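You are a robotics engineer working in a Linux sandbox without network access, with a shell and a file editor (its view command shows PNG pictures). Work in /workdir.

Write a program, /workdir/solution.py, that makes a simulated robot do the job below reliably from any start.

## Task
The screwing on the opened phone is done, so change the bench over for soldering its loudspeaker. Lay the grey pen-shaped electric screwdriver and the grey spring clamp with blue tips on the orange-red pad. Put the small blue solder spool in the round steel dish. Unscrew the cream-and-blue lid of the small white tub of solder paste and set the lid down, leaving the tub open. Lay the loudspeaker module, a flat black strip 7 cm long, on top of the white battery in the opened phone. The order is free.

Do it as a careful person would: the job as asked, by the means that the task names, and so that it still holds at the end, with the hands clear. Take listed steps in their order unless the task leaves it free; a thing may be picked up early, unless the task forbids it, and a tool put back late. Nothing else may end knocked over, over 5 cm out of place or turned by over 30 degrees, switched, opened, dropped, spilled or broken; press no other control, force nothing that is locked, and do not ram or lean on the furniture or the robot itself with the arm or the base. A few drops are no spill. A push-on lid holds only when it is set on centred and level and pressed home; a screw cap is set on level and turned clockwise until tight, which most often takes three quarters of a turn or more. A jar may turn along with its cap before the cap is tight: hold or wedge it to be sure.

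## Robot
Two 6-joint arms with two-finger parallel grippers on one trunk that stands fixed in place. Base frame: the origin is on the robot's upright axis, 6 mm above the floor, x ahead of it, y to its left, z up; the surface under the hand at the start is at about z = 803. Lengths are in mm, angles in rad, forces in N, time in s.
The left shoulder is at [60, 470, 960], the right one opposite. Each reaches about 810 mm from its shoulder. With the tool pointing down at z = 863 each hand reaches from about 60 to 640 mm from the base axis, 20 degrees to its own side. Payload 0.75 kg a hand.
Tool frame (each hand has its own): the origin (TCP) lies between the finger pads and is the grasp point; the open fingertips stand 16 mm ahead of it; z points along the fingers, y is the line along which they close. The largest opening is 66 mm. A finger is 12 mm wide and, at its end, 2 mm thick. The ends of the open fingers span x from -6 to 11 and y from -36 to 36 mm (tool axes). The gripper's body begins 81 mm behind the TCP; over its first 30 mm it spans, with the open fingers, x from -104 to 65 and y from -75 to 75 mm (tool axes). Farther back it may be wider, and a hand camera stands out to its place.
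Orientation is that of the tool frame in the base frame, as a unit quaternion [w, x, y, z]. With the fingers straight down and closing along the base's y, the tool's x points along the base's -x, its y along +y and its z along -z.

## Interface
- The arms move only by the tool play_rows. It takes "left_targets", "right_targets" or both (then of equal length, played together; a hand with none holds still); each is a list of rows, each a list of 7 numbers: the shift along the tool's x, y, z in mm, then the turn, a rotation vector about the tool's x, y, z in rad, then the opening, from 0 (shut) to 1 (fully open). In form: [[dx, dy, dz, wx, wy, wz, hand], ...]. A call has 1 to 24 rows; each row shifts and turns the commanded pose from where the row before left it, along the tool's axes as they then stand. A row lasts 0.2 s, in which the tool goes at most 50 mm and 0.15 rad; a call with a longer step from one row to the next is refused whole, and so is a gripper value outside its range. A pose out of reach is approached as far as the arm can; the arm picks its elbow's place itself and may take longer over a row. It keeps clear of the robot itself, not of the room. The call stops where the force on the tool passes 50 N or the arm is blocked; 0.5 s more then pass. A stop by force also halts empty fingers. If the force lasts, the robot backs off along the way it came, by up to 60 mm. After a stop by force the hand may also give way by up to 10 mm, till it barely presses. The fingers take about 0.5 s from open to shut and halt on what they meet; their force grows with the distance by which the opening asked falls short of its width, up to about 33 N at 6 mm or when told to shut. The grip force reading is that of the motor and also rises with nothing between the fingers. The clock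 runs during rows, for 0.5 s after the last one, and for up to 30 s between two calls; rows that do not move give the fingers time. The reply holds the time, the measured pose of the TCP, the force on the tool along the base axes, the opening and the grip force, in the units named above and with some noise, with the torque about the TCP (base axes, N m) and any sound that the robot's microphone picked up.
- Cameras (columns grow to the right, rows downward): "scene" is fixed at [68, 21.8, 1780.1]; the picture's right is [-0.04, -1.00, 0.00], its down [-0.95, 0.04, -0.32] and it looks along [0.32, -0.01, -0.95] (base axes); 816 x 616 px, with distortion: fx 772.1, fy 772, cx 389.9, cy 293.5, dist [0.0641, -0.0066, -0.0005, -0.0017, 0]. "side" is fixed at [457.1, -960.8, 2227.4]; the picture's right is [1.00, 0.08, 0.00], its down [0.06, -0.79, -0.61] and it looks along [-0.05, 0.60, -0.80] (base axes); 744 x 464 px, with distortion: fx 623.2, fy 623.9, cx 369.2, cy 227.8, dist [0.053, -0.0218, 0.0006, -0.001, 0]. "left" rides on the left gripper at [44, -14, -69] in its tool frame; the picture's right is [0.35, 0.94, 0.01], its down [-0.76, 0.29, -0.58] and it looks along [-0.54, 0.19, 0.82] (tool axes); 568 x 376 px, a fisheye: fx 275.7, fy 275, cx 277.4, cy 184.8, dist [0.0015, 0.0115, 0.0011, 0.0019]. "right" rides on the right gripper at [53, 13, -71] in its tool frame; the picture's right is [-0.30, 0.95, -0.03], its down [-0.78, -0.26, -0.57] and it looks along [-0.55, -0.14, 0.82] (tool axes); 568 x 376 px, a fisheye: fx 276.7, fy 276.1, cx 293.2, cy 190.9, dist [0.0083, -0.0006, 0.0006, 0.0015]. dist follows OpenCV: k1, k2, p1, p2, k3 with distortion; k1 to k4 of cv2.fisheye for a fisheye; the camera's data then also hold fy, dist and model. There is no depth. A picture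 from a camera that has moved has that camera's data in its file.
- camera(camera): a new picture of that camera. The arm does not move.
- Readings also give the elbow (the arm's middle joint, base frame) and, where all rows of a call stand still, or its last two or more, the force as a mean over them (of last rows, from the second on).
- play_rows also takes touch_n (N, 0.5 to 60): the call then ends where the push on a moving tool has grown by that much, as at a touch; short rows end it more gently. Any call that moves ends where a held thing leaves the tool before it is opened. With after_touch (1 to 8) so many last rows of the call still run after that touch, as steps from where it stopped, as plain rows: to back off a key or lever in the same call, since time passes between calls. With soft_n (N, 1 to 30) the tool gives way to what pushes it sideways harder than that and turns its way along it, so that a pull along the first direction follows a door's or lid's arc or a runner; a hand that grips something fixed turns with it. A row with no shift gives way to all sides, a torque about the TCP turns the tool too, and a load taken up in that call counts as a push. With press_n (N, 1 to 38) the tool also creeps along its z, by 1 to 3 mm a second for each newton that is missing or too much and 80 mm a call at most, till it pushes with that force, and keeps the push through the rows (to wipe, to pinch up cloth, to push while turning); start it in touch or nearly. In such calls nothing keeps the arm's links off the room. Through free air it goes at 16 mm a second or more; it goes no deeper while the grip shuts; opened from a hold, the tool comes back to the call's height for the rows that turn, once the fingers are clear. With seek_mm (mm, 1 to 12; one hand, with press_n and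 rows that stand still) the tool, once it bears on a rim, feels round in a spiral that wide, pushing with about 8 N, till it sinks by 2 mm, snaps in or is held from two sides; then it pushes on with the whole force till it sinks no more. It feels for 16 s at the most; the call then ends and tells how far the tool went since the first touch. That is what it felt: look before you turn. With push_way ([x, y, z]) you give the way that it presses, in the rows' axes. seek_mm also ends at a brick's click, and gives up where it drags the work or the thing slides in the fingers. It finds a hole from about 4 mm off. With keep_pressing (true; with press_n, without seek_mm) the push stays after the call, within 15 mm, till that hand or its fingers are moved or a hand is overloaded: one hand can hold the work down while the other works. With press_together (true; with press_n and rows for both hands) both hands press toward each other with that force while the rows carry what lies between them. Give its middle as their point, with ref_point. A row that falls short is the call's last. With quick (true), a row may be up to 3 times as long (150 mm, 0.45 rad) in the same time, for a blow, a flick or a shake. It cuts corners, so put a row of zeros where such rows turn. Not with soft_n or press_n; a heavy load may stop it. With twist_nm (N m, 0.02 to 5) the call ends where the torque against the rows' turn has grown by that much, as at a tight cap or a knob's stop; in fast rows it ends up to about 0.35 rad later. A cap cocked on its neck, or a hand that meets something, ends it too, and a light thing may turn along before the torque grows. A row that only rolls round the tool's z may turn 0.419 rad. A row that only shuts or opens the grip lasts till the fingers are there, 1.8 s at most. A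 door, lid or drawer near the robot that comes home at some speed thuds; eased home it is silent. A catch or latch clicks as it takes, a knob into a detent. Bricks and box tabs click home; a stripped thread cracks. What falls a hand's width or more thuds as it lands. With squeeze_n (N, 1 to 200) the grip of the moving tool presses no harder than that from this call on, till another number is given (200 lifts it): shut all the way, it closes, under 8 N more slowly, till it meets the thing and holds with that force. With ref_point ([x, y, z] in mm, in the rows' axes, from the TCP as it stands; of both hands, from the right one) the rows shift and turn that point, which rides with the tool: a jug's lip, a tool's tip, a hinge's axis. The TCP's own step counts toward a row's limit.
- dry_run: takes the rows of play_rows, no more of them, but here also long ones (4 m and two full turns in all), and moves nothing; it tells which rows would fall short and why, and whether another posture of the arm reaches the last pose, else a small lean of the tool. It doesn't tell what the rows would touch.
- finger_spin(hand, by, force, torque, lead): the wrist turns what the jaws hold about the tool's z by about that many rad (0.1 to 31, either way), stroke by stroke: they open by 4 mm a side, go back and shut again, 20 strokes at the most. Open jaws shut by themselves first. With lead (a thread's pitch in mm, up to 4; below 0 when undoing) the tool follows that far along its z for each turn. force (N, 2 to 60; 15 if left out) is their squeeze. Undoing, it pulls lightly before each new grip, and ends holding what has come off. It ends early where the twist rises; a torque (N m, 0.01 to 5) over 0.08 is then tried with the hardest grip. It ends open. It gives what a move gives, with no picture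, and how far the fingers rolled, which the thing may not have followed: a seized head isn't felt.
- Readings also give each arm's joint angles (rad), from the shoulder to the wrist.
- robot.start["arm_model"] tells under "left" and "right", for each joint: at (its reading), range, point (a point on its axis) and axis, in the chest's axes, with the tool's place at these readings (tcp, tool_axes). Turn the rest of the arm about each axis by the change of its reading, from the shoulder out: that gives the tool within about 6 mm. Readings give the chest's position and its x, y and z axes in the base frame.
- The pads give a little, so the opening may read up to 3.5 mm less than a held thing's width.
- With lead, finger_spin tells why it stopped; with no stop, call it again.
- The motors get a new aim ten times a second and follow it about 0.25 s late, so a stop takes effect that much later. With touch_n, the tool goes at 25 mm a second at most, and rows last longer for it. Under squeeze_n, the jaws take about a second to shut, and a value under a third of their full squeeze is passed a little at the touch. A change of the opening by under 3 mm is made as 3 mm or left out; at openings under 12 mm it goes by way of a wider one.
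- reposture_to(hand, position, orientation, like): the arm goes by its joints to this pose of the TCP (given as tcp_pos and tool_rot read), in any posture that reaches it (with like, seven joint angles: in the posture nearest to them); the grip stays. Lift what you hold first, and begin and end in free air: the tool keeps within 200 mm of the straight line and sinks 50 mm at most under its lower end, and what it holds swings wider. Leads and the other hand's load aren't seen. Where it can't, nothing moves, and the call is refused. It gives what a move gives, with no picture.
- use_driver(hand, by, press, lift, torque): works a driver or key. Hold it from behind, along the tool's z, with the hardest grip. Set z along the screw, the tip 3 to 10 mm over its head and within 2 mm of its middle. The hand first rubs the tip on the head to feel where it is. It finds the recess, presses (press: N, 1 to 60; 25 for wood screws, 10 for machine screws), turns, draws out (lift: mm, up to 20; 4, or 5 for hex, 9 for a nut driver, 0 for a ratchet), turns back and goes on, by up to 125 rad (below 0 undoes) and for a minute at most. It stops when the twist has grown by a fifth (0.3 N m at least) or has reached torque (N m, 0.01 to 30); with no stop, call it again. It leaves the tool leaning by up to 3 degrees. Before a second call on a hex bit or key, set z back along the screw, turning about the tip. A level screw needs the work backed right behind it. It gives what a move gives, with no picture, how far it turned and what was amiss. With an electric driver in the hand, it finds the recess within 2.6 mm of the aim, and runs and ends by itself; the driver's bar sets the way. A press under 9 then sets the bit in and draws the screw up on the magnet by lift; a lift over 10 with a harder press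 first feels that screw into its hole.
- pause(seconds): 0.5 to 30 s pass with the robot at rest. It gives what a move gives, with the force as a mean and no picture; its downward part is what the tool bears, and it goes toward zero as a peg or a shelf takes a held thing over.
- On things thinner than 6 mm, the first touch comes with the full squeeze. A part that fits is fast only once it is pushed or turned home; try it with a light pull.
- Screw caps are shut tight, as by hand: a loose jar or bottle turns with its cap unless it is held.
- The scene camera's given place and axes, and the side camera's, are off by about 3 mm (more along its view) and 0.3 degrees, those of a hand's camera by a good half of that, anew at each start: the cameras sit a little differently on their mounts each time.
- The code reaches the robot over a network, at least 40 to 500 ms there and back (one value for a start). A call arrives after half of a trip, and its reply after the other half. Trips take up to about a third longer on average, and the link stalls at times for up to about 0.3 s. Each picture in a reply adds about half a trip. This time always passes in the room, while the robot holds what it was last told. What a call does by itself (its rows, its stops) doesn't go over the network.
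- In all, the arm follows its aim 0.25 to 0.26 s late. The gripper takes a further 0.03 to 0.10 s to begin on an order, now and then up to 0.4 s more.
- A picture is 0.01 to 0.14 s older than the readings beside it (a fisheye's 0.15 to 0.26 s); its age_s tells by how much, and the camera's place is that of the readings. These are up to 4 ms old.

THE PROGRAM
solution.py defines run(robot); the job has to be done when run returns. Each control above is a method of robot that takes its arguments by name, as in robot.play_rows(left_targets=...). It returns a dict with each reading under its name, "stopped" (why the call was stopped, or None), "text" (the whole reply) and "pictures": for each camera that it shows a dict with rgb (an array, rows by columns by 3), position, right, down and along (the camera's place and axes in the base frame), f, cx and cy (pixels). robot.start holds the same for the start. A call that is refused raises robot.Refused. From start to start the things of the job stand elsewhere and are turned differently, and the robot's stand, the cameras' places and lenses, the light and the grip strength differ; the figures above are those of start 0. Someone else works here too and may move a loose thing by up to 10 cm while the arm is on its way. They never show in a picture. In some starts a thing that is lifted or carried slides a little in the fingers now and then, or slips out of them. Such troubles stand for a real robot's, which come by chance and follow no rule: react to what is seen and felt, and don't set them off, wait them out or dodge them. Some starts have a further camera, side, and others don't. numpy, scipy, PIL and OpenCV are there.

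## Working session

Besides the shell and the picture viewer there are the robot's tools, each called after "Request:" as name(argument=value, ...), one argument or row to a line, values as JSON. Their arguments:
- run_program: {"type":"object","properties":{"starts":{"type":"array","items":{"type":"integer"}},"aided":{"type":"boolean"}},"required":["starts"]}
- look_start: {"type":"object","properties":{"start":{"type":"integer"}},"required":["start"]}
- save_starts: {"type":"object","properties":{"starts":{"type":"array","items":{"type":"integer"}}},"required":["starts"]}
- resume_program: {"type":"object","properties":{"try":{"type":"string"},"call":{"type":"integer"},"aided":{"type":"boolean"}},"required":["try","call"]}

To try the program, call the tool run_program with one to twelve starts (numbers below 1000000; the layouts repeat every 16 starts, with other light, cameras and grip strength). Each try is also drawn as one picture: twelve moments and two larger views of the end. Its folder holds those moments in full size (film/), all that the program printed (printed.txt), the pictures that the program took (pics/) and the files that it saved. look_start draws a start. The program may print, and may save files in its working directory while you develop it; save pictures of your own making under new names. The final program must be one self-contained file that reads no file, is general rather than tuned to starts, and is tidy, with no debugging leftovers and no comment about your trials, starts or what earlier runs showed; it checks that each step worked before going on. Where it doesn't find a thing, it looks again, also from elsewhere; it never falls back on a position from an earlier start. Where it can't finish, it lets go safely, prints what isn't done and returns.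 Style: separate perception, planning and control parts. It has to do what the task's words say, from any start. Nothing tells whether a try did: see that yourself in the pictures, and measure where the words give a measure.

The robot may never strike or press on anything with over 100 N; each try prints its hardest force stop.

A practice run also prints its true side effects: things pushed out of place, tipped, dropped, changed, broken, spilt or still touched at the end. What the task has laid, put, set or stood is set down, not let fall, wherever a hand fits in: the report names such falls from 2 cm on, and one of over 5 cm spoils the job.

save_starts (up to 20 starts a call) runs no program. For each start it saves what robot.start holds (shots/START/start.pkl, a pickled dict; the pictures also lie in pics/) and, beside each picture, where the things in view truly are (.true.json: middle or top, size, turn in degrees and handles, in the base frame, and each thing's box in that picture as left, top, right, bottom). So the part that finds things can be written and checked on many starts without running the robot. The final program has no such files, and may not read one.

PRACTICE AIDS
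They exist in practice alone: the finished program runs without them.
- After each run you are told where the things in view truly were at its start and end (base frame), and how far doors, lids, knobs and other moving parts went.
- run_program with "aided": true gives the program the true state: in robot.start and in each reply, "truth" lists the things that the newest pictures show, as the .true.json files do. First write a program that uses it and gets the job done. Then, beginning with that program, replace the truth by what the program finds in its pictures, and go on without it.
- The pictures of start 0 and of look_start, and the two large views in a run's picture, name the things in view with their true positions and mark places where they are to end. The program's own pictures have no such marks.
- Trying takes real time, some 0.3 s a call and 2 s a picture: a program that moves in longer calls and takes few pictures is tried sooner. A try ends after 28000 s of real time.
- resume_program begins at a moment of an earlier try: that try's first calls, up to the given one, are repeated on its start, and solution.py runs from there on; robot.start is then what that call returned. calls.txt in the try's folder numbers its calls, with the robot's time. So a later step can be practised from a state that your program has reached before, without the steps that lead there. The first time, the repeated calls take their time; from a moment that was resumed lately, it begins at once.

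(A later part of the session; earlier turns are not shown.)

Request:
run_program(
  starts=[44,45,46,47,48,49,50,51,52,53,54,55],
)

```text
start 44: the program ran to its end; ended at 558 s after 197 calls; force stops 0; side effects: none; picture: runs/029_start44/film.png
truly, at the start (base frame, mm): electric screwdriver middle [381.0, -138.0, 825.0], turned -87.0 degrees; heat pad middle [523.0, -75.0, 831.0], turned -95.0 degrees; solder spool middle [318.0, 86.0, 829.0], turned -99.0 degrees; parts dish top [353.0, 321.0, 817.0], turned -96.0 degrees; solder paste tub middle [353.0, 160.0, 824.0], turned -99.0 degrees; loudspeaker module middle [364.0, 48.0, 817.0], turned -5.0 degrees; phone battery middle [328.0, -44.0, 823.0], turned -91.0 degrees; spring clamp middle [313.0, -278.0, 821.0], turned -5.0 degrees; red test probe middle [393.0, 40.0, 1041.0], turned 91.0 degrees; tighten button middle [382.0, -134.0, 835.0], slid to -0.0 (shut 0.0, open 1.0); loosen button middle [383.0, -151.0, 835.0], slid to -0.0 (shut 0.0, open 1.0); opened phone middle [327.0, -58.0, 823.0], turned -91.0 degrees; screwdriver bit middle [377.0, -51.0, 826.0], turned to -0.0 degrees (shut 0.0, open 360.0); padded envelope middle [330.0, -78.0, 816.0], turned -106.0 degrees; heat-shrink sleeve middle [459.0, -161.0, 837.0], turned -134.0 degrees; lint-free wipe middle [318.0, -218.0, 818.0], its own corners [[275.0, -182.0, 815.0], [275.0, -254.0, 815.0], [361.0, -254.0, 815.0], [361.0, -186.0, 815.0]], 100% lying open
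truly, at the end (base frame, mm): electric screwdriver middle [503.0, -128.0, 841.0], turned -115.0 degrees; heat pad middle [524.0, -75.0, 831.0], turned -95.0 degrees; solder spool middle [369.0, 319.0, 834.0], turned -83.0 degrees; parts dish top [359.0, 320.0, 817.0], turned -96.0 degrees; solder paste tub middle [351.0, 160.0, 824.0], turned -99.0 degrees; loudspeaker module middle [326.0, -42.0, 827.0], turned -92.0 degrees; phone battery middle [326.0, -45.0, 823.0], turned -91.0 degrees; spring clamp middle [473.0, -80.0, 839.0], turned -91.0 degrees; alcohol sprayer middle [300.0, -441.0, 832.0], turned -3.0 degrees; spray trigger middle [280.0, -485.0, 827.0], turned to -0.0 degrees (shut 0.0, open 22.0); long driver bit middle [267.0, -380.0, 817.0], turned -41.0 degrees; orange pliers middle [387.0, -540.0, 819.0], turned -9.0 degrees; cotton bud middle [289.0, -372.0, 817.0], turned -32.0 degrees; pliers arm middle [392.0, -551.0, 819.0], turned to -0.0 degrees (shut 0.0, open 28.0); white cable middle [415.0, -412.0, 820.0]; yellow toothbrush middle [376.0, -357.0, 821.0], turned -13.0 degrees
truly, parts that move: tighten button slides from 0 (shut) to 1 (open) mm: -0 at the start, -0 to 0.2 on the way, -0 at the end; loosen button slides from 0 (shut) to 1 (open) mm: -0 at the start, -0 to 1.1 on the way, -0 at the end; screwdriver bit turns from 0 (shut) to 360 (open) degrees: -0 at the start, -9311.5 to 0.1 on the way, -9311.5 at the end; spray trigger turns from 0 (shut) to 22 (open) degrees: -0 at the start, -0 to -0 on the way, -0 at the end; pliers arm turns from 0 (shut) to 28 (open) degrees: -0 at the start, -0 to -0 on the way, -0 at the end; sprung jaw slides from 0 (shut) to 16 (open) mm: -0 at the start, -0 to -0 on the way, -0 at the end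; clamp arm turns from 0 (shut) to 26 (open) degrees: -0 at the start, -0 to -0 on the way, -0 at the end; tweezers leg turns from 0 (shut) to 4 (open) degrees: -0 at the start, -0 to -0 on the way, -0 at the end
Trying to lay the screwdriver on the pad: stopped in row 15 (right hand): the held thing left the tool; the commanded pose is now the measured one.
The bench is changed over.

start 45: the program ran to its end; ended at 560 s after 195 calls; force stops 0; side effects: none; picture: runs/029_start45/film.png
truly, at the start (base frame, mm): electric screwdriver middle [403.0, -48.0, 807.0], turned -78.0 degrees; heat pad middle [530.0, 36.0, 813.0], turned -85.0 degrees; solder spool middle [291.0, 174.0, 811.0], turned 11.0 degrees; parts dish top [311.0, 391.0, 799.0], turned -101.0 degrees; solder paste tub middle [304.0, 248.0, 806.0], turned -91.0 degrees; loudspeaker module middle [357.0, 129.0, 799.0], turned 5.0 degrees; phone battery middle [336.0, 33.0, 805.0], turned -81.0 degrees; spring clamp middle [344.0, -193.0, 803.0], turned 0.0 degrees; loosen button middle [407.0, -61.0, 816.0], slid to -0.0 (shut 0.0, open 1.0); tighten button middle [403.0, -45.0, 817.0], slid to -0.0 (shut 0.0, open 1.0); lint-free wipe middle [355.0, -135.0, 800.0], its own corners [[308.0, -107.0, 798.0], [319.0, -177.0, 798.0], [402.0, -163.0, 798.0], [392.0, -98.0, 798.0]], 100% lying open; padded envelope middle [344.0, 1.0, 798.0], turned -97.0 degrees; opened phone middle [338.0, 20.0, 805.0], turned -81.0 degrees; screwdriver bit middle [385.0, 35.0, 808.0], turned to -0.0 degrees (shut 0.0, open 360.0); heat-shrink sleeve middle [481.0, -58.0, 819.0], turned -124.0 degrees; focus knob middle [509.0, 184.0, 1145.0], turned to -0.0 degrees (shut -150.0, open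 150.0)
truly, at the end (base frame, mm): electric screwdriver middle [522.0, 31.0, 824.0], turned -130.0 degrees; heat pad middle [530.0, 37.0, 813.0], turned -85.0 degrees; solder spool middle [305.0, 397.0, 815.0], turned 34.0 degrees; parts dish top [311.0, 392.0, 799.0], turned -101.0 degrees; solder paste tub middle [294.0, 256.0, 806.0], turned -92.0 degrees; loudspeaker module middle [332.0, 35.0, 809.0], turned 98.0 degrees; phone battery middle [338.0, 32.0, 805.0], turned -81.0 degrees; spring clamp middle [557.0, -1.0, 819.0], turned -130.0 degrees; spray trigger middle [362.0, -399.0, 809.0], turned to -0.0 degrees (shut 0.0, open 22.0); parts dish middle [311.0, 392.0, 808.0], turned -101.0 degrees; alcohol sprayer middle [374.0, -354.0, 814.0], turned 6.0 degrees; long driver bit middle [329.0, -328.0, 799.0], turned -29.0 degrees; pliers arm middle [480.0, -445.0, 802.0], turned to 0.0 degrees (shut 0.0, open 28.0); orange pliers middle [474.0, -435.0, 801.0], turned 0.0 degrees; 9 V battery middle [505.0, -524.0, 823.0], turned -62.0 degrees; flat screwdriver middle [428.0, 368.0, 823.0], turned -82.0 degrees
truly, parts that move: loosen button slides from 0 (shut) to 1 (open) mm: -0 at the start, -0 to -0 on the way, -0 at the end; tighten button slides from 0 (shut) to 1 (open) mm: -0 at the start, -0 to -0 on the way, -0 at the end; screwdriver bit turns from 0 (shut) to 360 (open) degrees: -0 at the start, -0 to -0 on the way, -0 at the end; focus knob turns from -150 (shut) to 150 (open) degrees: -0 at the start, -0 to -0 on the way, -0 at the end; spray trigger turns from 0 (shut) to 22 (open) degrees: -0 at the start, -0 to -0 on the way, -0 at the end; pliers arm turns from 0 (shut) to 28 (open) degrees: 0 at the start, 0 to 0 on the way, 0 at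 the end; sprung jaw slides from 0 (shut) to 15 (open) mm: -0 at the start, -0 to -0 on the way, -0 at the end; clamp arm turns from 0 (shut) to 26 (open) degrees: -0 at the start, -0 to -0 on the way, -0 at the end
Trying to open the tub and set its lid down: stopped in row 10 (left hand): the held thing left the tool; the commanded pose is now the measured one.
The bench is changed over.

start 46: the program ran to its end; ended at 582 s after 199 calls; force stops 0; side effects: none; picture: runs/029_start46/film.png
truly, at the start (base frame, mm): electric screwdriver middle [362.0, -56.0, 744.0], turned -86.0 degrees; heat pad middle [488.0, 5.0, 749.0], turned -93.0 degrees; solder spool middle [319.0, 170.0, 748.0], turned 101.0 degrees; parts dish top [316.0, 324.0, 737.0], turned -78.0 degrees; solder paste tub middle [329.0, 224.0, 743.0], turned -81.0 degrees; loudspeaker module middle [341.0, 112.0, 736.0], turned -3.0 degrees; phone battery middle [310.0, 27.0, 742.0], turned -89.0 degrees; spring clamp middle [289.0, -181.0, 740.0], turned -8.0 degrees; red test probe middle [367.0, 105.0, 939.0], turned 97.0 degrees; flat screwdriver middle [437.0, 322.0, 758.0], turned -90.0 degrees; microscope head middle [408.0, 111.0, 1056.0], slid to -0.0 (shut -19.0, open 19.0); red jumper lead middle [493.0, 355.0, 738.0]; sprung jaw middle [436.0, 276.0, 746.0], slid to -0.0 (shut 0.0, open 14.0); board holder middle [461.0, 274.0, 743.0], turned -6.0 degrees; blank card middle [429.0, 306.0, 735.0], turned -93.0 degrees; tin lid middle [522.0, 341.0, 737.0], turned -79.0 degrees
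truly, at the end (base frame, mm): electric screwdriver middle [483.0, 5.0, 759.0], turned -140.0 degrees; heat pad middle [488.0, 6.0, 749.0], turned -93.0 degrees; solder spool middle [309.0, 315.0, 752.0], turned 138.0 degrees; parts dish top [315.0, 322.0, 737.0], turned -78.0 degrees; solder paste tub middle [331.0, 223.0, 743.0], turned -76.0 degrees; loudspeaker module middle [309.0, 27.0, 745.0], turned 90.0 degrees; phone battery middle [309.0, 27.0, 742.0], turned -89.0 degrees; spring clamp middle [510.0, -31.0, 755.0], turned -141.0 degrees; 9 V battery middle [405.0, -507.0, 758.0], turned -65.0 degrees; spray trigger middle [280.0, -371.0, 745.0], turned to -0.0 degrees (shut 0.0, open 22.0); pliers arm middle [382.0, -428.0, 739.0], turned to -0.0 degrees (shut 0.0, open 28.0); button middle [380.0, -653.0, 786.0], slid to -0.0 (shut 0.0, open 1.0); orange pliers middle [378.0, -418.0, 738.0], turned -8.0 degrees; alcohol sprayer middle [296.0, -331.0, 750.0], turned -1.0 degrees; parts dish middle [315.0, 322.0, 744.0], turned -78.0 degrees; logic board middle [298.0, -637.0, 736.0], turned -60.0 degrees
truly, parts that move: microscope head slides from -19 (shut) to 19 (open) mm: -0 at the start, -0 to -0 on the way, -0 at the end; sprung jaw slides from 0 (shut) to 14 (open) mm: -0 at the start, -0 to -0 on the way, -0 at the end; loosen button slides from 0 (shut) to 1 (open) mm: -0 at the start, -0 to -0 on the way, -0 at the end; tighten button slides from 0 (shut) to 1 (open) mm: -0 at the start, -0 to -0 on the way, -0 at the end; screwdriver bit turns from 0 (shut) to 360 (open) degrees: 0 at the start, 0 to 0 on the way, 0 at the end; spray trigger turns from 0 (shut) to 22 (open) degrees: -0 at the start, -0 to -0 on the way, -0 at the end; pliers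 arm turns from 0 (shut) to 28 (open) degrees: -0 at the start, -0 to -0 on the way, -0 at the end; button slides from 0 (shut) to 1 (open) mm: -0 at the start, -0 to -0 on the way, -0 at the end
The bench is changed over.

start 47: the program ran to its end; ended at 531 s after 199 calls; force stops 0; side effects: none; picture: runs/029_start47/film.png
truly, at the start (base frame, mm): electric screwdriver middle [337.0, -93.0, 757.0], turned -81.0 degrees; heat pad middle [458.0, -22.0, 763.0], turned -88.0 degrees; solder spool middle [268.0, 174.0, 761.0], turned -86.0 degrees; parts dish top [290.0, 304.0, 750.0], turned -96.0 degrees; solder paste tub middle [259.0, 95.0, 757.0], turned -70.0 degrees; loudspeaker module middle [302.0, 73.0, 750.0], turned 2.0 degrees; phone battery middle [279.0, -14.0, 756.0], turned -84.0 degrees; spring clamp middle [275.0, -225.0, 754.0], turned -3.0 degrees; focus knob middle [446.0, 117.0, 1071.0], turned to -0.0 degrees (shut -150.0, open 150.0); microscope head middle [369.0, 77.0, 1071.0], slid to -0.0 (shut -19.0, open 19.0); red test probe middle [329.0, 68.0, 954.0], turned 98.0 degrees; heat-shrink sleeve middle [408.0, -106.0, 768.0], turned -127.0 degrees; loosen button middle [339.0, -105.0, 766.0], slid to -0.0 (shut 0.0, open 1.0); tighten button middle [337.0, -90.0, 767.0], slid to -0.0 (shut 0.0, open 1.0); tweezers leg middle [482.0, -105.0, 767.0], turned to -0.0 degrees (shut 0.0, open 4.0); tweezers leg middle [488.0, -87.0, 765.0], turned to -0.0 degrees (shut 0.0, open 2.0)
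truly, at the end (base frame, mm): electric screwdriver middle [489.0, -8.0, 771.0], turned -110.0 degrees; heat pad middle [454.0, -21.0, 763.0], turned -88.0 degrees; solder spool middle [300.0, 305.0, 764.0], turned -91.0 degrees; parts dish top [292.0, 304.0, 750.0], turned -96.0 degrees; solder paste tub middle [252.0, 94.0, 757.0], turned -70.0 degrees; loudspeaker module middle [275.0, -11.0, 759.0], turned 94.0 degrees; phone battery middle [277.0, -14.0, 756.0], turned -84.0 degrees; spring clamp middle [417.0, -43.0, 771.0], turned 78.0 degrees; spray trigger middle [281.0, -416.0, 760.0], turned to -0.0 degrees (shut 0.0, open 22.0); 9 V battery middle [413.0, -535.0, 772.0], turned -68.0 degrees; pliers arm middle [388.0, -464.0, 752.0], turned to 0.0 degrees (shut 0.0, open 28.0); alcohol sprayer middle [294.0, -375.0, 764.0], turned 4.0 degrees; orange pliers middle [383.0, -455.0, 752.0], turned -3.0 degrees; large USB connector middle [449.0, -439.0, 752.0], turned -13.0 degrees; white cable middle [392.0, -343.0, 756.0]; button middle [406.0, -690.0, 801.0], slid to -0.0 (shut 0.0, open 1.0)
truly, parts that move: focus knob turns from -150 (shut) to 150 (open) degrees: -0 at the start, -0 to -0 on the way, -0 at the end; microscope head slides from -19 (shut) to 19 (open) mm: -0 at the start, -0 to -0 on the way, -0 at the end; loosen button slides from 0 (shut) to 1 (open) mm: -0 at the start, -0 to -0 on the way, -0 at the end; tighten button slides from 0 (shut) to 1 (open) mm: -0 at the start, -0 to -0 on the way, -0 at the end; tweezers leg turns from 0 (shut) to 4 (open) degrees: -0 at the start, -0 to -0 on the way, -0 at the end; tweezers leg turns from 0 (shut) to 2 (open) degrees: -0 at the start, -0 to -0 on the way, -0 at the end; spray trigger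 turns from 0 (shut) to 22 (open) degrees: -0 at the start, -0 to -0 on the way, -0 at the end; pliers arm turns from 0 (shut) to 28 (open) degrees: 0 at the start, 0 to 0 on the way, 0 at the end
The bench is changed over.

start 48: the program ran to its end; ended at 552 s after 185 calls; force stops 0; side effects: none; picture: runs/029_start48/film.png
truly, at the start (base frame, mm): electric screwdriver middle [413.0, -95.0, 812.0], turned -80.0 degrees; heat pad middle [545.0, -15.0, 819.0], turned -87.0 degrees; solder spool middle [339.0, 233.0, 816.0], turned -147.0 degrees; parts dish top [338.0, 329.0, 805.0], turned -74.0 degrees; solder paste tub middle [358.0, 116.0, 812.0], turned -82.0 degrees; loudspeaker module middle [373.0, 86.0, 805.0], turned 3.0 degrees; phone battery middle [349.0, -10.0, 810.0], turned -84.0 degrees; spring clamp middle [348.0, -240.0, 810.0], turned -2.0 degrees; red test probe middle [402.0, 81.0, 1027.0], turned 108.0 degrees; microscope head middle [446.0, 92.0, 1156.0], slid to -0.0 (shut -21.0, open 21.0); tighten button middle [414.0, -91.0, 822.0], slid to -0.0 (shut 0.0, open 1.0); loosen button middle [416.0, -108.0, 822.0], slid to -0.0 (shut 0.0, open 1.0); padded envelope middle [356.0, -43.0, 804.0], turned -99.0 degrees; opened phone middle [350.0, -23.0, 810.0], turned -84.0 degrees; lint-free wipe middle [361.0, -182.0, 806.0], its own corners [[315.0, -151.0, 803.0], [323.0, -223.0, 803.0], [408.0, -212.0, 803.0], [400.0, -145.0, 803.0]], 100% lying open; screwdriver bit middle [398.0, -10.0, 813.0], turned to -0.0 degrees (shut 0.0, open 360.0)
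truly, at the end (base frame, mm): electric screwdriver middle [550.0, -15.0, 829.0], turned -130.0 degrees; heat pad middle [545.0, -15.0, 819.0], turned -87.0 degrees; solder spool middle [349.0, 318.0, 821.0], turned -147.0 degrees; parts dish top [342.0, 325.0, 805.0], turned -75.0 degrees; solder paste tub middle [360.0, 139.0, 812.0], turned -82.0 degrees; loudspeaker module middle [346.0, -8.0, 815.0], turned 90.0 degrees; phone battery middle [347.0, -8.0, 810.0], turned -84.0 degrees; spring clamp middle [511.0, 1.0, 829.0], turned -151.0 degrees; spray trigger middle [358.0, -449.0, 815.0], turned to -0.0 degrees (shut 0.0, open 22.0); alcohol sprayer middle [372.0, -403.0, 820.0], turned 4.0 degrees; long driver bit middle [332.0, -347.0, 805.0], turned -34.0 degrees; parts dish middle [342.0, 325.0, 813.0], turned -75.0 degrees; cotton bud middle [353.0, -336.0, 805.0], turned -25.0 degrees; pliers arm middle [476.0, -500.0, 807.0], turned to -0.0 degrees (shut 0.0, open 28.0); orange pliers middle [470.0, -489.0, 807.0], turned -2.0 degrees; thin rubber ring middle [321.0, -279.0, 804.0], turned -87.0 degrees
truly, parts that move: microscope head slides from -21 (shut) to 21 (open) mm: -0 at the start, -0 to -0 on the way, -0 at the end; tighten button slides from 0 (shut) to 1 (open) mm: -0 at the start, -0 to -0 on the way, -0 at the end; loosen button slides from 0 (shut) to 1 (open) mm: -0 at the start, -0 to -0 on the way, -0 at the end; screwdriver bit turns from 0 (shut) to 360 (open) degrees: -0 at the start, -0 to -0 on the way, 0 at the end; spray trigger turns from 0 (shut) to 22 (open) degrees: -0 at the start, -0 to -0 on the way, -0 at the end; pliers arm turns from 0 (shut) to 28 (open) degrees: -0 at the start, -0 to -0 on the way, -0 at the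 end; sprung jaw slides from 0 (shut) to 15 (open) mm: -0 at the start, -0 to -0 on the way, -0 at the end; clamp arm turns from 0 (shut) to 26 (open) degrees: -0 at the start, -0 to -0 on the way, -0 at the end
The bench is changed over.

start 49: the program ran to its end; ended at 586 s after 224 calls; force stops 0; side effects: none; picture: runs/029_start49/film.png
truly, at the start (base frame, mm): electric screwdriver middle [338.0, -78.0, 783.0], turned -85.0 degrees; heat pad middle [472.0, -12.0, 789.0], turned -93.0 degrees; solder spool middle [302.0, 230.0, 787.0], turned 52.0 degrees; parts dish top [318.0, 340.0, 776.0], turned -105.0 degrees; solder paste tub middle [305.0, 172.0, 783.0], turned -96.0 degrees; loudspeaker module middle [315.0, 100.0, 776.0], turned -3.0 degrees; phone battery middle [283.0, 10.0, 781.0], turned -90.0 degrees; spring clamp middle [263.0, -216.0, 780.0], turned -3.0 degrees; microscope head middle [386.0, 99.0, 1114.0], slid to -0.0 (shut -20.0, open 20.0); red test probe middle [343.0, 93.0, 990.0], turned 100.0 degrees; focus knob middle [470.0, 135.0, 1114.0], turned to -0.0 degrees (shut -150.0, open 150.0); tighten button middle [339.0, -74.0, 793.0], slid to -0.0 (shut 0.0, open 1.0); loosen button middle [340.0, -90.0, 793.0], slid to -0.0 (shut 0.0, open 1.0); heat-shrink sleeve middle [413.0, -97.0, 795.0], turned -132.0 degrees; screwdriver bit middle [331.0, 5.0, 784.0], turned to 0.0 degrees (shut 0.0, open 360.0); opened phone middle [283.0, -4.0, 781.0], turned -89.0 degrees
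truly, at the end (base frame, mm): electric screwdriver middle [470.0, -6.0, 799.0], turned -140.0 degrees; heat pad middle [472.0, -12.0, 789.0], turned -93.0 degrees; solder spool middle [308.0, 338.0, 791.0], turned 84.0 degrees; parts dish top [316.0, 338.0, 776.0], turned -106.0 degrees; solder paste tub middle [299.0, 173.0, 783.0], turned -96.0 degrees; loudspeaker module middle [283.0, 12.0, 785.0], turned 92.0 degrees; phone battery middle [281.0, 11.0, 781.0], turned -89.0 degrees; spring clamp middle [486.0, -46.0, 796.0], turned 40.0 degrees; 9 V battery middle [376.0, -554.0, 799.0], turned -93.0 degrees; pliers arm middle [363.0, -472.0, 778.0], turned to 0.0 degrees (shut 0.0, open 28.0); spray trigger middle [252.0, -412.0, 784.0], turned to -0.0 degrees (shut 0.0, open 22.0); orange pliers middle [358.0, -461.0, 778.0], turned -7.0 degrees; alcohol sprayer middle [268.0, -369.0, 788.0], turned 0.0 degrees; parts dish middle [316.0, 338.0, 784.0], turned -106.0 degrees; large USB connector middle [439.0, -430.0, 778.0], turned -22.0 degrees; cotton bud middle [240.0, -339.0, 776.0], turned -70.0 degrees
truly, parts that move: microscope head slides from -20 (shut) to 20 (open) mm: -0 at the start, -0 to -0 on the way, -0 at the end; focus knob turns from -150 (shut) to 150 (open) degrees: -0 at the start, -0 to -0 on the way, -0 at the end; tighten button slides from 0 (shut) to 1 (open) mm: -0 at the start, -0 to -0 on the way, -0 at the end; loosen button slides from 0 (shut) to 1 (open) mm: -0 at the start, -0 to -0 on the way, -0 at the end; screwdriver bit turns from 0 (shut) to 360 (open) degrees: 0 at the start, 0 to 0 on the way, 0 at the end; pliers arm turns from 0 (shut) to 28 (open) degrees: 0 at the start, 0 to 0 on the way, 0 at the end; spray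 trigger turns from 0 (shut) to 22 (open) degrees: -0 at the start, -0 to -0 on the way, -0 at the end; sprung jaw slides from 0 (shut) to 15 (open) mm: -0 at the start, -0 to -0 on the way, -0 at the end
Trying to open the tub and set its lid down: the tub is not where it seemed to be.
The bench is changed over.

start 50: the program ran to its end; ended at 540 s after 191 calls; force stops 0; side effects: none; picture: runs/029_start50/film.png
truly, at the start (base frame, mm): electric screwdriver middle [372.0, -131.0, 749.0], turned -79.0 degrees; heat pad middle [492.0, -55.0, 755.0], turned -87.0 degrees; solder spool middle [315.0, 94.0, 753.0], turned 77.0 degrees; parts dish top [301.0, 259.0, 742.0], turned -79.0 degrees; solder paste tub middle [301.0, 140.0, 749.0], turned -81.0 degrees; loudspeaker module middle [332.0, 34.0, 742.0], turned 3.0 degrees; phone battery middle [312.0, -53.0, 747.0], turned -83.0 degrees; spring clamp middle [315.0, -264.0, 746.0], turned -1.0 degrees; microscope head middle [400.0, 41.0, 1064.0], slid to -0.0 (shut -19.0, open 19.0); red test probe middle [360.0, 31.0, 946.0], turned 113.0 degrees; focus knob middle [475.0, 83.0, 1064.0], turned to -0.0 degrees (shut -150.0, open 150.0); tighten button middle [372.0, -127.0, 758.0], slid to -0.0 (shut 0.0, open 1.0); loosen button middle [375.0, -143.0, 758.0], slid to -0.0 (shut 0.0, open 1.0); opened phone middle [313.0, -66.0, 747.0], turned -83.0 degrees; screwdriver bit middle [357.0, -53.0, 750.0], turned to 0.0 degrees (shut 0.0, open 360.0); padded envelope middle [319.0, -84.0, 741.0], turned -98.0 degrees
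truly, at the end (base frame, mm): electric screwdriver middle [484.0, -64.0, 765.0], turned -129.0 degrees; heat pad middle [492.0, -55.0, 755.0], turned -87.0 degrees; solder spool middle [294.0, 250.0, 757.0], turned 125.0 degrees; parts dish top [299.0, 257.0, 742.0], turned -77.0 degrees; solder paste tub middle [306.0, 138.0, 749.0], turned -81.0 degrees; loudspeaker module middle [310.0, -51.0, 751.0], turned -50.0 degrees; phone battery middle [310.0, -54.0, 747.0], turned -83.0 degrees; spring clamp middle [521.0, -80.0, 761.0], turned 50.0 degrees; spray trigger middle [327.0, -455.0, 751.0], turned to -0.0 degrees (shut 0.0, open 22.0); alcohol sprayer middle [339.0, -413.0, 756.0], turned 5.0 degrees; long driver bit middle [301.0, -363.0, 742.0], turned -33.0 degrees; pliers arm middle [436.0, -501.0, 745.0], turned to -0.0 degrees (shut 0.0, open 28.0); orange pliers middle [430.0, -491.0, 744.0], turned -1.0 degrees; cotton bud middle [320.0, -352.0, 742.0], turned -24.0 degrees; white cable middle [425.0, -378.0, 746.0]; 9 V battery middle [470.0, -580.0, 764.0], turned -93.0 degrees
truly, parts that move: microscope head slides from -19 (shut) to 19 (open) mm: -0 at the start, -0 to -0 on the way, -0 at the end; focus knob turns from -150 (shut) to 150 (open) degrees: -0 at the start, -0 to -0 on the way, -0 at the end; tighten button slides from 0 (shut) to 1 (open) mm: -0 at the start, -0 to -0 on the way, -0 at the end; loosen button slides from 0 (shut) to 1 (open) mm: -0 at the start, -0 to -0 on the way, -0 at the end; screwdriver bit turns from 0 (shut) to 360 (open) degrees: 0 at the start, 0 to 0 on the way, 0 at the end; spray trigger turns from 0 (shut) to 22 (open) degrees: -0 at the start, -0 to -0 on the way, -0 at the end; pliers arm turns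 from 0 (shut) to 28 (open) degrees: -0 at the start, -0 to -0 on the way, -0 at the end; sprung jaw slides from 0 (shut) to 14 (open) mm: -0 at the start, -0 to -0 on the way, -0 at the end
The bench is changed over.

start 51: the program ran to its end; ended at 487 s after 192 calls; force stops 0; side effects: none; picture: runs/029_start51/film.png
truly, at the start (base frame, mm): electric screwdriver middle [367.0, -111.0, 824.0], turned -84.0 degrees; heat pad middle [504.0, -40.0, 830.0], turned -91.0 degrees; solder spool middle [321.0, 208.0, 828.0], turned 47.0 degrees; parts dish top [314.0, 340.0, 816.0], turned -79.0 degrees; solder paste tub middle [316.0, 132.0, 823.0], turned -100.0 degrees; loudspeaker module middle [339.0, 73.0, 816.0], turned -2.0 degrees; phone battery middle [308.0, -22.0, 822.0], turned -88.0 degrees; spring clamp middle [296.0, -256.0, 820.0], turned -10.0 degrees; red test probe middle [368.0, 66.0, 1039.0], turned 102.0 degrees; microscope head middle [413.0, 74.0, 1169.0], slid to -0.0 (shut -21.0, open 21.0); focus knob middle [499.0, 113.0, 1169.0], turned to -0.0 degrees (shut -150.0, open 150.0); tub lid middle [316.0, 132.0, 834.0], turned -100.0 degrees; opened phone middle [308.0, -36.0, 822.0], turned -88.0 degrees; tighten button middle [368.0, -107.0, 834.0], slid to -0.0 (shut 0.0, open 1.0); padded envelope middle [313.0, -55.0, 815.0], turned -103.0 degrees; loosen button middle [369.0, -124.0, 834.0], slid to -0.0 (shut 0.0, open 1.0)
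truly, at the end (base frame, mm): electric screwdriver middle [503.0, -34.0, 841.0], turned -140.0 degrees; heat pad middle [506.0, -40.0, 830.0], turned -91.0 degrees; solder spool middle [305.0, 344.0, 832.0], turned 49.0 degrees; parts dish top [314.0, 340.0, 816.0], turned -80.0 degrees; solder paste tub middle [317.0, 129.0, 823.0], turned -101.0 degrees; loudspeaker module middle [305.0, -22.0, 826.0], turned 85.0 degrees; phone battery middle [306.0, -22.0, 822.0], turned -88.0 degrees; spring clamp middle [529.0, -80.0, 837.0], turned -132.0 degrees; spray trigger middle [287.0, -461.0, 826.0], turned to -0.0 degrees (shut 0.0, open 22.0); alcohol sprayer middle [304.0, -417.0, 831.0], turned 0.0 degrees; orange pliers middle [396.0, -510.0, 819.0], turned -6.0 degrees; pliers arm middle [402.0, -521.0, 819.0], turned to -0.0 degrees (shut 0.0, open 28.0); long driver bit middle [268.0, -358.0, 816.0], turned -38.0 degrees; parts dish middle [314.0, 340.0, 825.0], turned -80.0 degrees; cotton bud middle [290.0, -348.0, 816.0], turned -29.0 degrees; 9 V battery middle [418.0, -602.0, 840.0], turned -94.0 degrees
truly, parts that move: microscope head slides from -21 (shut) to 21 (open) mm: -0 at the start, -0 to -0 on the way, -0 at the end; focus knob turns from -150 (shut) to 150 (open) degrees: -0 at the start, -0 to -0 on the way, -0 at the end; tighten button slides from 0 (shut) to 1 (open) mm: -0 at the start, -0 to -0 on the way, -0 at the end; loosen button slides from 0 (shut) to 1 (open) mm: -0 at the start, -0 to -0 on the way, -0 at the end; screwdriver bit turns from 0 (shut) to 360 (open) degrees: -0 at the start, -0 to -0 on the way, -0 at the end; spray trigger turns from 0 (shut) to 22 (open) degrees: -0 at the start, -0 to -0 on the way, -0 at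 the end; pliers arm turns from 0 (shut) to 28 (open) degrees: -0 at the start, -0 to -0 on the way, -0 at the end; sprung jaw slides from 0 (shut) to 16 (open) mm: -0 at the start, -0 to -0 on the way, -0 at the end
The bench is changed over.

start 52: the program ran to its end; ended at 531 s after 193 calls; force stops 0; side effects: none; picture: runs/029_start52/film.png
truly, at the start (base frame, mm): electric screwdriver middle [376.0, -187.0, 807.0], turned -88.0 degrees; heat pad middle [516.0, -127.0, 813.0], turned -96.0 degrees; solder spool middle [357.0, 62.0, 811.0], turned 37.0 degrees; parts dish top [344.0, 256.0, 800.0], turned -89.0 degrees; solder paste tub middle [352.0, 113.0, 806.0], turned -82.0 degrees; loudspeaker module middle [361.0, -4.0, 799.0], turned -6.0 degrees; phone battery middle [324.0, -94.0, 805.0], turned -92.0 degrees; spring clamp middle [302.0, -323.0, 804.0], turned -8.0 degrees; red test probe middle [390.0, -12.0, 1020.0], turned 95.0 degrees; tub lid middle [352.0, 113.0, 818.0], turned -43.0 degrees; plastic washer middle [402.0, 95.0, 799.0], turned 96.0 degrees; small circuit board middle [399.0, 60.0, 799.0], turned -41.0 degrees; hex bolt middle [438.0, 111.0, 804.0], turned -88.0 degrees; wire offcut middle [415.0, 158.0, 798.0], turned -117.0 degrees; plastic block middle [466.0, 110.0, 801.0], turned -96.0 degrees; flat screwdriver middle [475.0, 221.0, 823.0], turned -92.0 degrees
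truly, at the end (base frame, mm): electric screwdriver middle [510.0, -131.0, 824.0], turned -141.0 degrees; heat pad middle [516.0, -127.0, 813.0], turned -96.0 degrees; solder spool middle [346.0, 262.0, 815.0], turned 1.0 degrees; parts dish top [344.0, 256.0, 800.0], turned -89.0 degrees; solder paste tub middle [357.0, 113.0, 806.0], turned -81.0 degrees; loudspeaker module middle [328.0, -93.0, 809.0], turned -92.0 degrees; phone battery middle [326.0, -95.0, 805.0], turned -92.0 degrees; spring clamp middle [550.0, -149.0, 820.0], turned 39.0 degrees; alcohol sprayer middle [288.0, -482.0, 812.0], turned -2.0 degrees; spray trigger middle [270.0, -526.0, 808.0], turned to -0.0 degrees (shut 0.0, open 22.0); cotton bud middle [272.0, -465.0, 799.0], turned -64.0 degrees; white cable middle [379.0, -453.0, 803.0]; long driver bit middle [255.0, -417.0, 799.0], turned -46.0 degrees; yellow toothbrush middle [367.0, -402.0, 803.0], turned -14.0 degrees; needle probe middle [388.0, -370.0, 803.0], turned -10.0 degrees; white toothbrush middle [404.0, -396.0, 804.0], turned -14.0 degrees
truly, parts that move: microscope head slides from -21 (shut) to 21 (open) mm: -0 at the start, -0 to -0 on the way, -0 at the end; loosen button slides from 0 (shut) to 1 (open) mm: -0 at the start, -0 to -0 on the way, -0 at the end; tighten button slides from 0 (shut) to 1 (open) mm: -0 at the start, -0 to -0 on the way, -0 at the end; clamp arm turns from 0 (shut) to 26 (open) degrees: -0 at the start, -0 to -0 on the way, -0 at the end; spray trigger turns from 0 (shut) to 22 (open) degrees: -0 at the start, -0 to -0 on the way, -0 at the end; sprung jaw slides from 0 (shut) to 15 (open) mm: -0 at the start, -0 to -0 on the way, -0 at the end; screwdriver bit turns from 0 (shut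) to 360 (open) degrees: 0 at the start, 0 to 0 on the way, 0 at the end; tweezers leg turns from 0 (shut) to 4 (open) degrees: -0 at the start, -0 to -0 on the way, -0 at the end
The bench is changed over.

start 53: the program ran to its end; ended at 570 s after 195 calls; force stops 0; side effects: none; picture: runs/029_start53/film.png
truly, at the start (base frame, mm): electric screwdriver middle [445.0, -96.0, 822.0], turned -78.0 degrees; heat pad middle [574.0, -9.0, 828.0], turned -85.0 degrees; solder spool middle [328.0, 130.0, 826.0], turned -9.0 degrees; parts dish top [332.0, 344.0, 814.0], turned -102.0 degrees; solder paste tub middle [375.0, 194.0, 821.0], turned -98.0 degrees; loudspeaker module middle [396.0, 84.0, 814.0], turned 5.0 degrees; phone battery middle [376.0, -13.0, 820.0], turned -81.0 degrees; spring clamp middle [391.0, -249.0, 818.0], turned 0.0 degrees; red test probe middle [426.0, 81.0, 1038.0], turned 109.0 degrees; tighten button middle [445.0, -92.0, 832.0], slid to -0.0 (shut 0.0, open 1.0); loosen button middle [449.0, -109.0, 832.0], slid to -0.0 (shut 0.0, open 1.0); lint-free wipe middle [397.0, -185.0, 815.0], its own corners [[349.0, -157.0, 812.0], [361.0, -228.0, 812.0], [445.0, -213.0, 812.0], [434.0, -146.0, 812.0]], 100% lying open; padded envelope middle [385.0, -46.0, 813.0], turned -96.0 degrees; opened phone middle [378.0, -26.0, 820.0], turned -81.0 degrees; microscope head middle [470.0, 94.0, 1167.0], slid to -0.0 (shut -21.0, open 21.0); screwdriver bit middle [427.0, -11.0, 823.0], turned to 0.0 degrees (shut 0.0, open 360.0)
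truly, at the end (base frame, mm): electric screwdriver middle [567.0, -10.0, 839.0], turned -131.0 degrees; heat pad middle [574.0, -9.0, 828.0], turned -85.0 degrees; solder spool middle [332.0, 353.0, 830.0], turned 6.0 degrees; parts dish top [332.0, 345.0, 814.0], turned -102.0 degrees; solder paste tub middle [377.0, 190.0, 821.0], turned -100.0 degrees; loudspeaker module middle [378.0, -8.0, 824.0], turned -77.0 degrees; phone battery middle [375.0, -13.0, 820.0], turned -81.0 degrees; spring clamp middle [602.0, -47.0, 835.0], turned -132.0 degrees; spray trigger middle [390.0, -461.0, 824.0], turned to -0.0 degrees (shut 0.0, open 22.0); alcohol sprayer middle [387.0, -414.0, 829.0], turned 24.0 degrees; parts dish middle [332.0, 345.0, 823.0], turned -102.0 degrees; cotton bud middle [395.0, -340.0, 814.0], turned -23.0 degrees; thin rubber ring middle [360.0, -284.0, 813.0], turned -85.0 degrees; orange pliers middle [520.0, -489.0, 816.0], turned 1.0 degrees; pliers arm middle [526.0, -500.0, 817.0], turned to -0.0 degrees (shut 0.0, open 28.0); blank card middle [463.0, 310.0, 812.0], turned -85.0 degrees
truly, parts that move: tighten button slides from 0 (shut) to 1 (open) mm: -0 at the start, -0 to -0 on the way, -0 at the end; loosen button slides from 0 (shut) to 1 (open) mm: -0 at the start, -0 to -0 on the way, -0 at the end; microscope head slides from -21 (shut) to 21 (open) mm: -0 at the start, -0 to -0 on the way, -0 at the end; screwdriver bit turns from 0 (shut) to 360 (open) degrees: 0 at the start, 0 to 0 on the way, 0 at the end; clamp arm turns from 0 (shut) to 26 (open) degrees: -0 at the start, -0 to -0 on the way, -0 at the end; spray trigger turns from 0 (shut) to 22 (open) degrees: -0 at the start, -0 to -0 on the way, -0 at the end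; pliers arm turns from 0 (shut) to 28 (open) degrees: -0 at the start, -0 to -0 on the way, -0 at the end; sprung jaw slides from 0 (shut) to 15 (open) mm: -0 at the start, -0 to -0 on the way, -0 at the end
The bench is changed over.

start 54: the program ran to its end; ended at 505 s after 185 calls; force stops 0; side effects: none; picture: runs/029_start54/film.png
truly, at the start (base frame, mm): electric screwdriver middle [383.0, -176.0, 706.0], turned -89.0 degrees; heat pad middle [508.0, -125.0, 712.0], turned -97.0 degrees; solder spool middle [357.0, 57.0, 709.0], turned 78.0 degrees; parts dish top [376.0, 227.0, 699.0], turned -88.0 degrees; solder paste tub middle [348.0, 104.0, 706.0], turned -110.0 degrees; loudspeaker module middle [373.0, -14.0, 699.0], turned -7.0 degrees; phone battery middle [339.0, -93.0, 704.0], turned -93.0 degrees; spring clamp middle [307.0, -291.0, 703.0], turned -11.0 degrees; red test probe middle [398.0, -22.0, 893.0], turned 89.0 degrees; microscope head middle [438.0, -19.0, 1006.0], slid to -0.0 (shut -19.0, open 19.0); focus knob middle [515.0, 8.0, 1006.0], turned to -0.0 degrees (shut -150.0, open 150.0); loosen button middle [384.0, -187.0, 715.0], slid to -0.0 (shut 0.0, open 1.0); tighten button middle [384.0, -172.0, 715.0], slid to -0.0 (shut 0.0, open 1.0); heat-shrink sleeve middle [450.0, -197.0, 717.0], turned -136.0 degrees; lint-free wipe middle [326.0, -243.0, 700.0], its own corners [[290.0, -211.0, 698.0], [288.0, -273.0, 698.0], [362.0, -275.0, 698.0], [364.0, -217.0, 698.0]], 100% lying open; small USB connector middle [380.0, -292.0, 700.0], turned 104.0 degrees
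truly, at the end (base frame, mm): electric screwdriver middle [535.0, -123.0, 719.0], turned -120.0 degrees; heat pad middle [508.0, -125.0, 712.0], turned -97.0 degrees; solder spool middle [366.0, 222.0, 713.0], turned 99.0 degrees; parts dish top [374.0, 223.0, 699.0], turned -89.0 degrees; solder paste tub middle [348.0, 104.0, 706.0], turned -109.0 degrees; loudspeaker module middle [335.0, -92.0, 708.0], turned -85.0 degrees; phone battery middle [338.0, -92.0, 704.0], turned -93.0 degrees; spring clamp middle [470.0, -137.0, 719.0], turned 70.0 degrees; alcohol sprayer middle [289.0, -442.0, 712.0], turned 8.0 degrees; spray trigger middle [280.0, -482.0, 708.0], turned to -0.0 degrees (shut 0.0, open 22.0); orange pliers middle [378.0, -524.0, 701.0], turned -11.0 degrees; pliers arm middle [381.0, -533.0, 701.0], turned to -0.0 degrees (shut 0.0, open 28.0); cotton bud middle [298.0, -375.0, 699.0], turned -34.0 degrees; white cable middle [405.0, -413.0, 702.0]; yellow toothbrush middle [373.0, -364.0, 702.0], turned -15.0 degrees; 9 V battery middle [399.0, -616.0, 720.0], turned -114.0 degrees
truly, parts that move: microscope head slides from -19 (shut) to 19 (open) mm: -0 at the start, -0 to -0 on the way, -0 at the end; focus knob turns from -150 (shut) to 150 (open) degrees: -0 at the start, -0 to -0 on the way, -0 at the end; loosen button slides from 0 (shut) to 1 (open) mm: -0 at the start, -0 to -0 on the way, -0 at the end; tighten button slides from 0 (shut) to 1 (open) mm: -0 at the start, -0 to -0 on the way, -0 at the end; screwdriver bit turns from 0 (shut) to 360 (open) degrees: 0 at the start, 0 to 0 on the way, 0 at the end; spray trigger turns from 0 (shut) to 22 (open) degrees: -0 at the start, -0 to -0 on the way, -0 at the end; pliers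 arm turns from 0 (shut) to 28 (open) degrees: -0 at the start, -0 to -0 on the way, -0 at the end; sprung jaw slides from 0 (shut) to 14 (open) mm: -0 at the start, -0 to -0 on the way, -0 at the end
The bench is changed over.

start 55: the program ran to its end; ended at 528 s after 192 calls; force stops 0; side effects: none; picture: runs/029_start55/film.png
truly, at the start (base frame, mm): electric screwdriver middle [388.0, -50.0, 717.0], turned -76.0 degrees; heat pad middle [499.0, 28.0, 723.0], turned -84.0 degrees; solder spool middle [322.0, 142.0, 721.0], turned -167.0 degrees; parts dish top [297.0, 327.0, 711.0], turned -81.0 degrees; solder paste tub middle [304.0, 203.0, 717.0], turned -95.0 degrees; loudspeaker module middle [342.0, 107.0, 710.0], turned 6.0 degrees; phone battery middle [326.0, 21.0, 715.0], turned -80.0 degrees; spring clamp middle [339.0, -182.0, 714.0], turned 2.0 degrees; focus knob middle [477.0, 161.0, 1020.0], turned to -0.0 degrees (shut -150.0, open 150.0); microscope head middle [406.0, 116.0, 1020.0], slid to -0.0 (shut -19.0, open 19.0); red test probe middle [368.0, 104.0, 907.0], turned 107.0 degrees; opened phone middle [328.0, 9.0, 715.0], turned -80.0 degrees; padded envelope middle [334.0, -8.0, 710.0], turned -95.0 degrees; tighten button middle [388.0, -47.0, 726.0], slid to -0.0 (shut 0.0, open 1.0); loosen button middle [391.0, -62.0, 726.0], slid to -0.0 (shut 0.0, open 1.0); screwdriver bit middle [370.0, 24.0, 718.0], turned to 0.0 degrees (shut 0.0, open 360.0)
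truly, at the end (base frame, mm): electric screwdriver middle [501.0, 34.0, 731.0], turned -131.0 degrees; heat pad middle [499.0, 28.0, 723.0], turned -84.0 degrees; solder spool middle [305.0, 319.0, 725.0], turned -137.0 degrees; parts dish top [299.0, 325.0, 711.0], turned -81.0 degrees; solder paste tub middle [303.0, 202.0, 717.0], turned -95.0 degrees; loudspeaker module middle [319.0, 21.0, 719.0], turned 106.0 degrees; phone battery middle [324.0, 21.0, 715.0], turned -80.0 degrees; spring clamp middle [529.0, -3.0, 728.0], turned -120.0 degrees; spray trigger middle [360.0, -365.0, 719.0], turned to -0.0 degrees (shut 0.0, open 22.0); alcohol sprayer middle [369.0, -324.0, 724.0], turned 8.0 degrees; parts dish middle [299.0, 325.0, 718.0], turned -81.0 degrees; 9 V battery middle [491.0, -471.0, 731.0], turned -69.0 degrees; pliers arm middle [467.0, -403.0, 712.0], turned to -0.0 degrees (shut 0.0, open 28.0); button middle [501.0, -619.0, 759.0], slid to -0.0 (shut 0.0, open 1.0); orange pliers middle [461.0, -394.0, 712.0], turned 2.0 degrees; red jumper lead middle [449.0, 364.0, 715.0]
truly, parts that move: focus knob turns from -150 (shut) to 150 (open) degrees: -0 at the start, -0 to -0 on the way, -0 at the end; microscope head slides from -19 (shut) to 19 (open) mm: -0 at the start, -0 to -0 on the way, -0 at the end; tighten button slides from 0 (shut) to 1 (open) mm: -0 at the start, -0 to -0 on the way, -0 at the end; loosen button slides from 0 (shut) to 1 (open) mm: -0 at the start, -0 to -0 on the way, -0 at the end; screwdriver bit turns from 0 (shut) to 360 (open) degrees: 0 at the start, 0 to 0 on the way, 0 at the end; spray trigger turns from 0 (shut) to 22 (open) degrees: -0 at the start, -0 to -0 on the way, -0 at the end; pliers arm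 turns from 0 (shut) to 28 (open) degrees: -0 at the start, -0 to -0 on the way, -0 at the end; pliers arm turns from 0 (shut) to 28 (open) degrees: -0 at the start, -0 to -0 on the way, -0 at the end
The bench is changed over.
```

```bash
cd /workdir; grep -v '  go ' runs/029_start44/trace.txt | awk '/STEP lay the screwdriver/,/STEP lay the clamp/' | cut -c1-170; sed -n 1,75p src/f_plans.py
```

```text
61 STEP lay the screwdriver on the pad
62  move l 1 [299.9 478.6 995.4] miss [-0.1 -1.4 -4.6] 0.5 F [ 2.9 -1.2 -8.4] w 65.9
63  move r 1 [ 385.6 -172.5  864.3] miss [ 2.4  1.2 -1.4] 0.1 F [-12.4 -10.    1.9] w 65.9
65  add right h 817.9 [ 0.3 -0.  -0.  -0.  -0.4 -1. ] 1.7s
65  locate screwdriver ['r'] (array([ 381.7, -134.6,  818.2]), 273, 0.999, 0.81) 0.6s
65 approach screwdriver right cost 5 [28.   0.   2.5] yaw 0 pitch 12 goal [515.1 -71.1 834.1]
67  move r 1 [ 384.5 -170.   854.6] miss [ 0.8  0.1 -1.8] 0.3 F [2.9 1.1 6.9] w 26.1
68  move r 1 [ 382.8 -162.4  819.7] miss [-0.4  0.2 -0.9] 0.3 F [2.2 0.6 6.4] w 26.1
69  grip (np.float64(18.588035531801577), 200.0, 'screwdriver') 16.4 32.0 [ 383.  -161.6  819.5]
71  move r 1 [ 382.4 -169.5  853.7] miss [-1.  -0.4 -1.4] 0.4 F [-11.6  -9.2   0.3] w 16.4
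71 take 
72 TROUBLE stopped in row 15 (right hand): the held thing left the tool; the commanded pose is now the measured one
76  move r 1 [ 471.3 -108.   871.8] miss [ 2.5 -0.7  6. ] 0.8 F [15.6 10.5 -1.7] w 65.5
78  add right h 817.8 [ 0.2  0.1 -0.1 -1.1 -0.3  1.1] 1.5s
78  locate screwdriver ['r'] None 0.8s
78  locate screwdriver ['r'] (array([ 508.7, -113.9,  834.5]), 246, 1.064, 0.71) 0.5s
79  move r 1 [ 490.4 -144.8  861.9] miss [-3.7  1.9 -3.9] 0.7 F [ 0.2 -0.3  4.7] w 65.5
81  add right h 817.8 [ 0.   0.3  0.4 -0.2 -0.6  0.5] 1.6s
81  locate screwdriver ['r'] (array([ 508.4, -112.4,  834.3]), 245, 1.035, 0.66) 0.6s
81 approach screwdriver right cost 16 [29.   0.   2.5] yaw 0 pitch 12 goal [ 503.1 -125.1  834. ]
84  move r 1 [ 494.2 -143.7  858.1] miss [-0.1 -1.   0.5] 0.1 F [20.7 15.3 -3.2] w 26.5
85  move r 1 [ 495.7 -139.8  835.8] miss [-0.5 -1.1 -1. ] 0.3 F [-5.6 -5.1  4.7] w 26.5
86  grip (np.float64(19.24403113935246), 200.0, 'screwdriver') 16.8 32.4 [ 496.8 -138.9  835.4]
87  move r 1 [ 493.8 -142.9  854.4] miss [-1.1  0.  -1.8] 0.4 F [13.1  9.5 -6.8] w 16.8
87 take 
88  move r 1 [ 490.2 -151.3  856.4] miss [ 1.  -0.8  0.2] 0.4 F [19.1 13.6 -3.4] w 16.8
91  move r 1 [ 485.5 -155.1  866.7] miss [-1.8  0.6  0.9] 0.4 F [-0.2 -0.4 -8.7] w 25.7
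92 set_down 
94  add right h 817.8 [-0.2  0.3  0.3 -0.1 -1.1  0.3] 1.8s
94  locate screwdriver ['r'] (array([ 504.2, -120.4,  834.6]), 245, 1.038, 0.67) 0.6s
94 transfer screwdriver 
94 STEP lay the clamp on the pad
# =============================================================================
# Planning: where to look from, how to grip, where to put things down
# =============================================================================

LEAST_LIFT = 18.0
SAFE_FALL = 44.0
AMPLE_ROOM = 17.0  # round a thing that is set down
LOOSE_FIT = 6.0  # by so much less room is asked of things on the bench than of the fixtures
CLUTTER_HEIGHT = 36.0  # an empty hand travels above this
# Fingertip places in the pad's frame, with yaw and pitch in degrees, from which each hand surveys the bench.
SURVEY = {"left": ((-240, 250, 150, -25, 0), (-200, 300, 100, -85, 0), (-215, 215, 75, 60, 0),
                   (-215, 170, 60, -60, 25), (-205, 200, 60, -135, 0)),
          "right": ((-235, -110, 150, 20, 0), (-200, -170, 90, -55, 0), (-70, -100, 100, 140, 0),
                    (-215, 40, 70, 100, 30), (-130, -90, 80, 40, 10))}


@dataclass
class Grip:
    """How a kind of thing is held, in its model's measures."""
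    spots: tuple  # along its x, the best first
    height: float  # of the fingertips over its foot
    width: float
    spare: float  # by so much wider the fingers come down
    lift: float  # it is carried with its foot so high over the bench
    force: float = 200.0
    yaws: range = (0, 180)
    pitches: tuple = (0, 12, -12, 22, -22, 32)
    support: Kind = None  # on which it is set down
    skews: tuple = (0,)  # by which the closing fingers may turn it
    sways: tuple = (0,)  # along its y, by which they may come down off its middle
    within: float = 2.5  # the fingertips come so near to their aim, unless they stand on something


ANY_YAW = range(0, 360, 10)
GRIPS = {DRIVER: Grip((28, 22, 34), 1.5, 18.6, 7, 36, within=7),
         CLAMP: Grip((3,), 1, 18, 14, 34, 22),
         CLAMP_ON_EDGE: Grip((0, -8), 3, 12, 14, 34, 22),
         SPEAKER: Grip((0, 8, -8, 16, -14, -18, -22, -27), -4.5, 17, 9, 26, 12, (-1, 179), (0, 2, -2, 4, -4),
                       PHONE, (0, 10, -10), (1.3, 4, -1.4)),
         SPOOL: Grip((0,), 16, 33.4, 12, 32, 20, ANY_YAW, support=DISH),
         TUB: Grip((0,), 15.5, 38.4, 10, 20, 200, ANY_YAW, (0,)),
         OPEN_TUB: Grip((0,), 10, 35, 10, 20, 20, ANY_YAW, (0,)),
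         LID: Grip((0,), 1.5, 38.4, 10, 36, 20, ANY_YAW, (0,))}
# Points beyond a thing's outline that need room too: where the fingers open, and the screwdriver's bit.
OVERHANGS = {DRIVER: polygon(0, (28, 14), (28, -14), (-80, 0), (-88, 0), (-96, 0)),
             CLAMP: polygon(0, (3, 15), (3, -15))}
TOUCHES = {SPEAKER: Grip((-24, -29, -18), -2.5, 0, 0, 20, 12, ANY_YAW[::3], within=8)}  # by shut fingers, to drag it


@dataclass
class Transfer:
    """The poses by which one hand takes a thing and sets it down."""
    hand: str
    thing: Thing
    grip: Grip
    hover: np.ndarray
    grasp: np.ndarray
    lifted: np.ndarray
    over: np.ndarray
    release: np.ndarray
    cost: float

    @property
    def width(self):
        return self.thing.scale * self.grip.width

    def as_gripped(self, pose):
        """The same transfer for a hand that has shut at a slightly different pose."""
        error = np.linalg.inv(self.grasp) @ pose
        return replace(self, grasp=pose, lifted=self.lifted @ error, over=self.over @ error,
                       release=self.release @ error)

    def thing_at(self, pose):
        """The held thing when the hand is at a pose."""
        held = pose @ np.linalg.inv(self.grasp) @ self.thing.pose
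```

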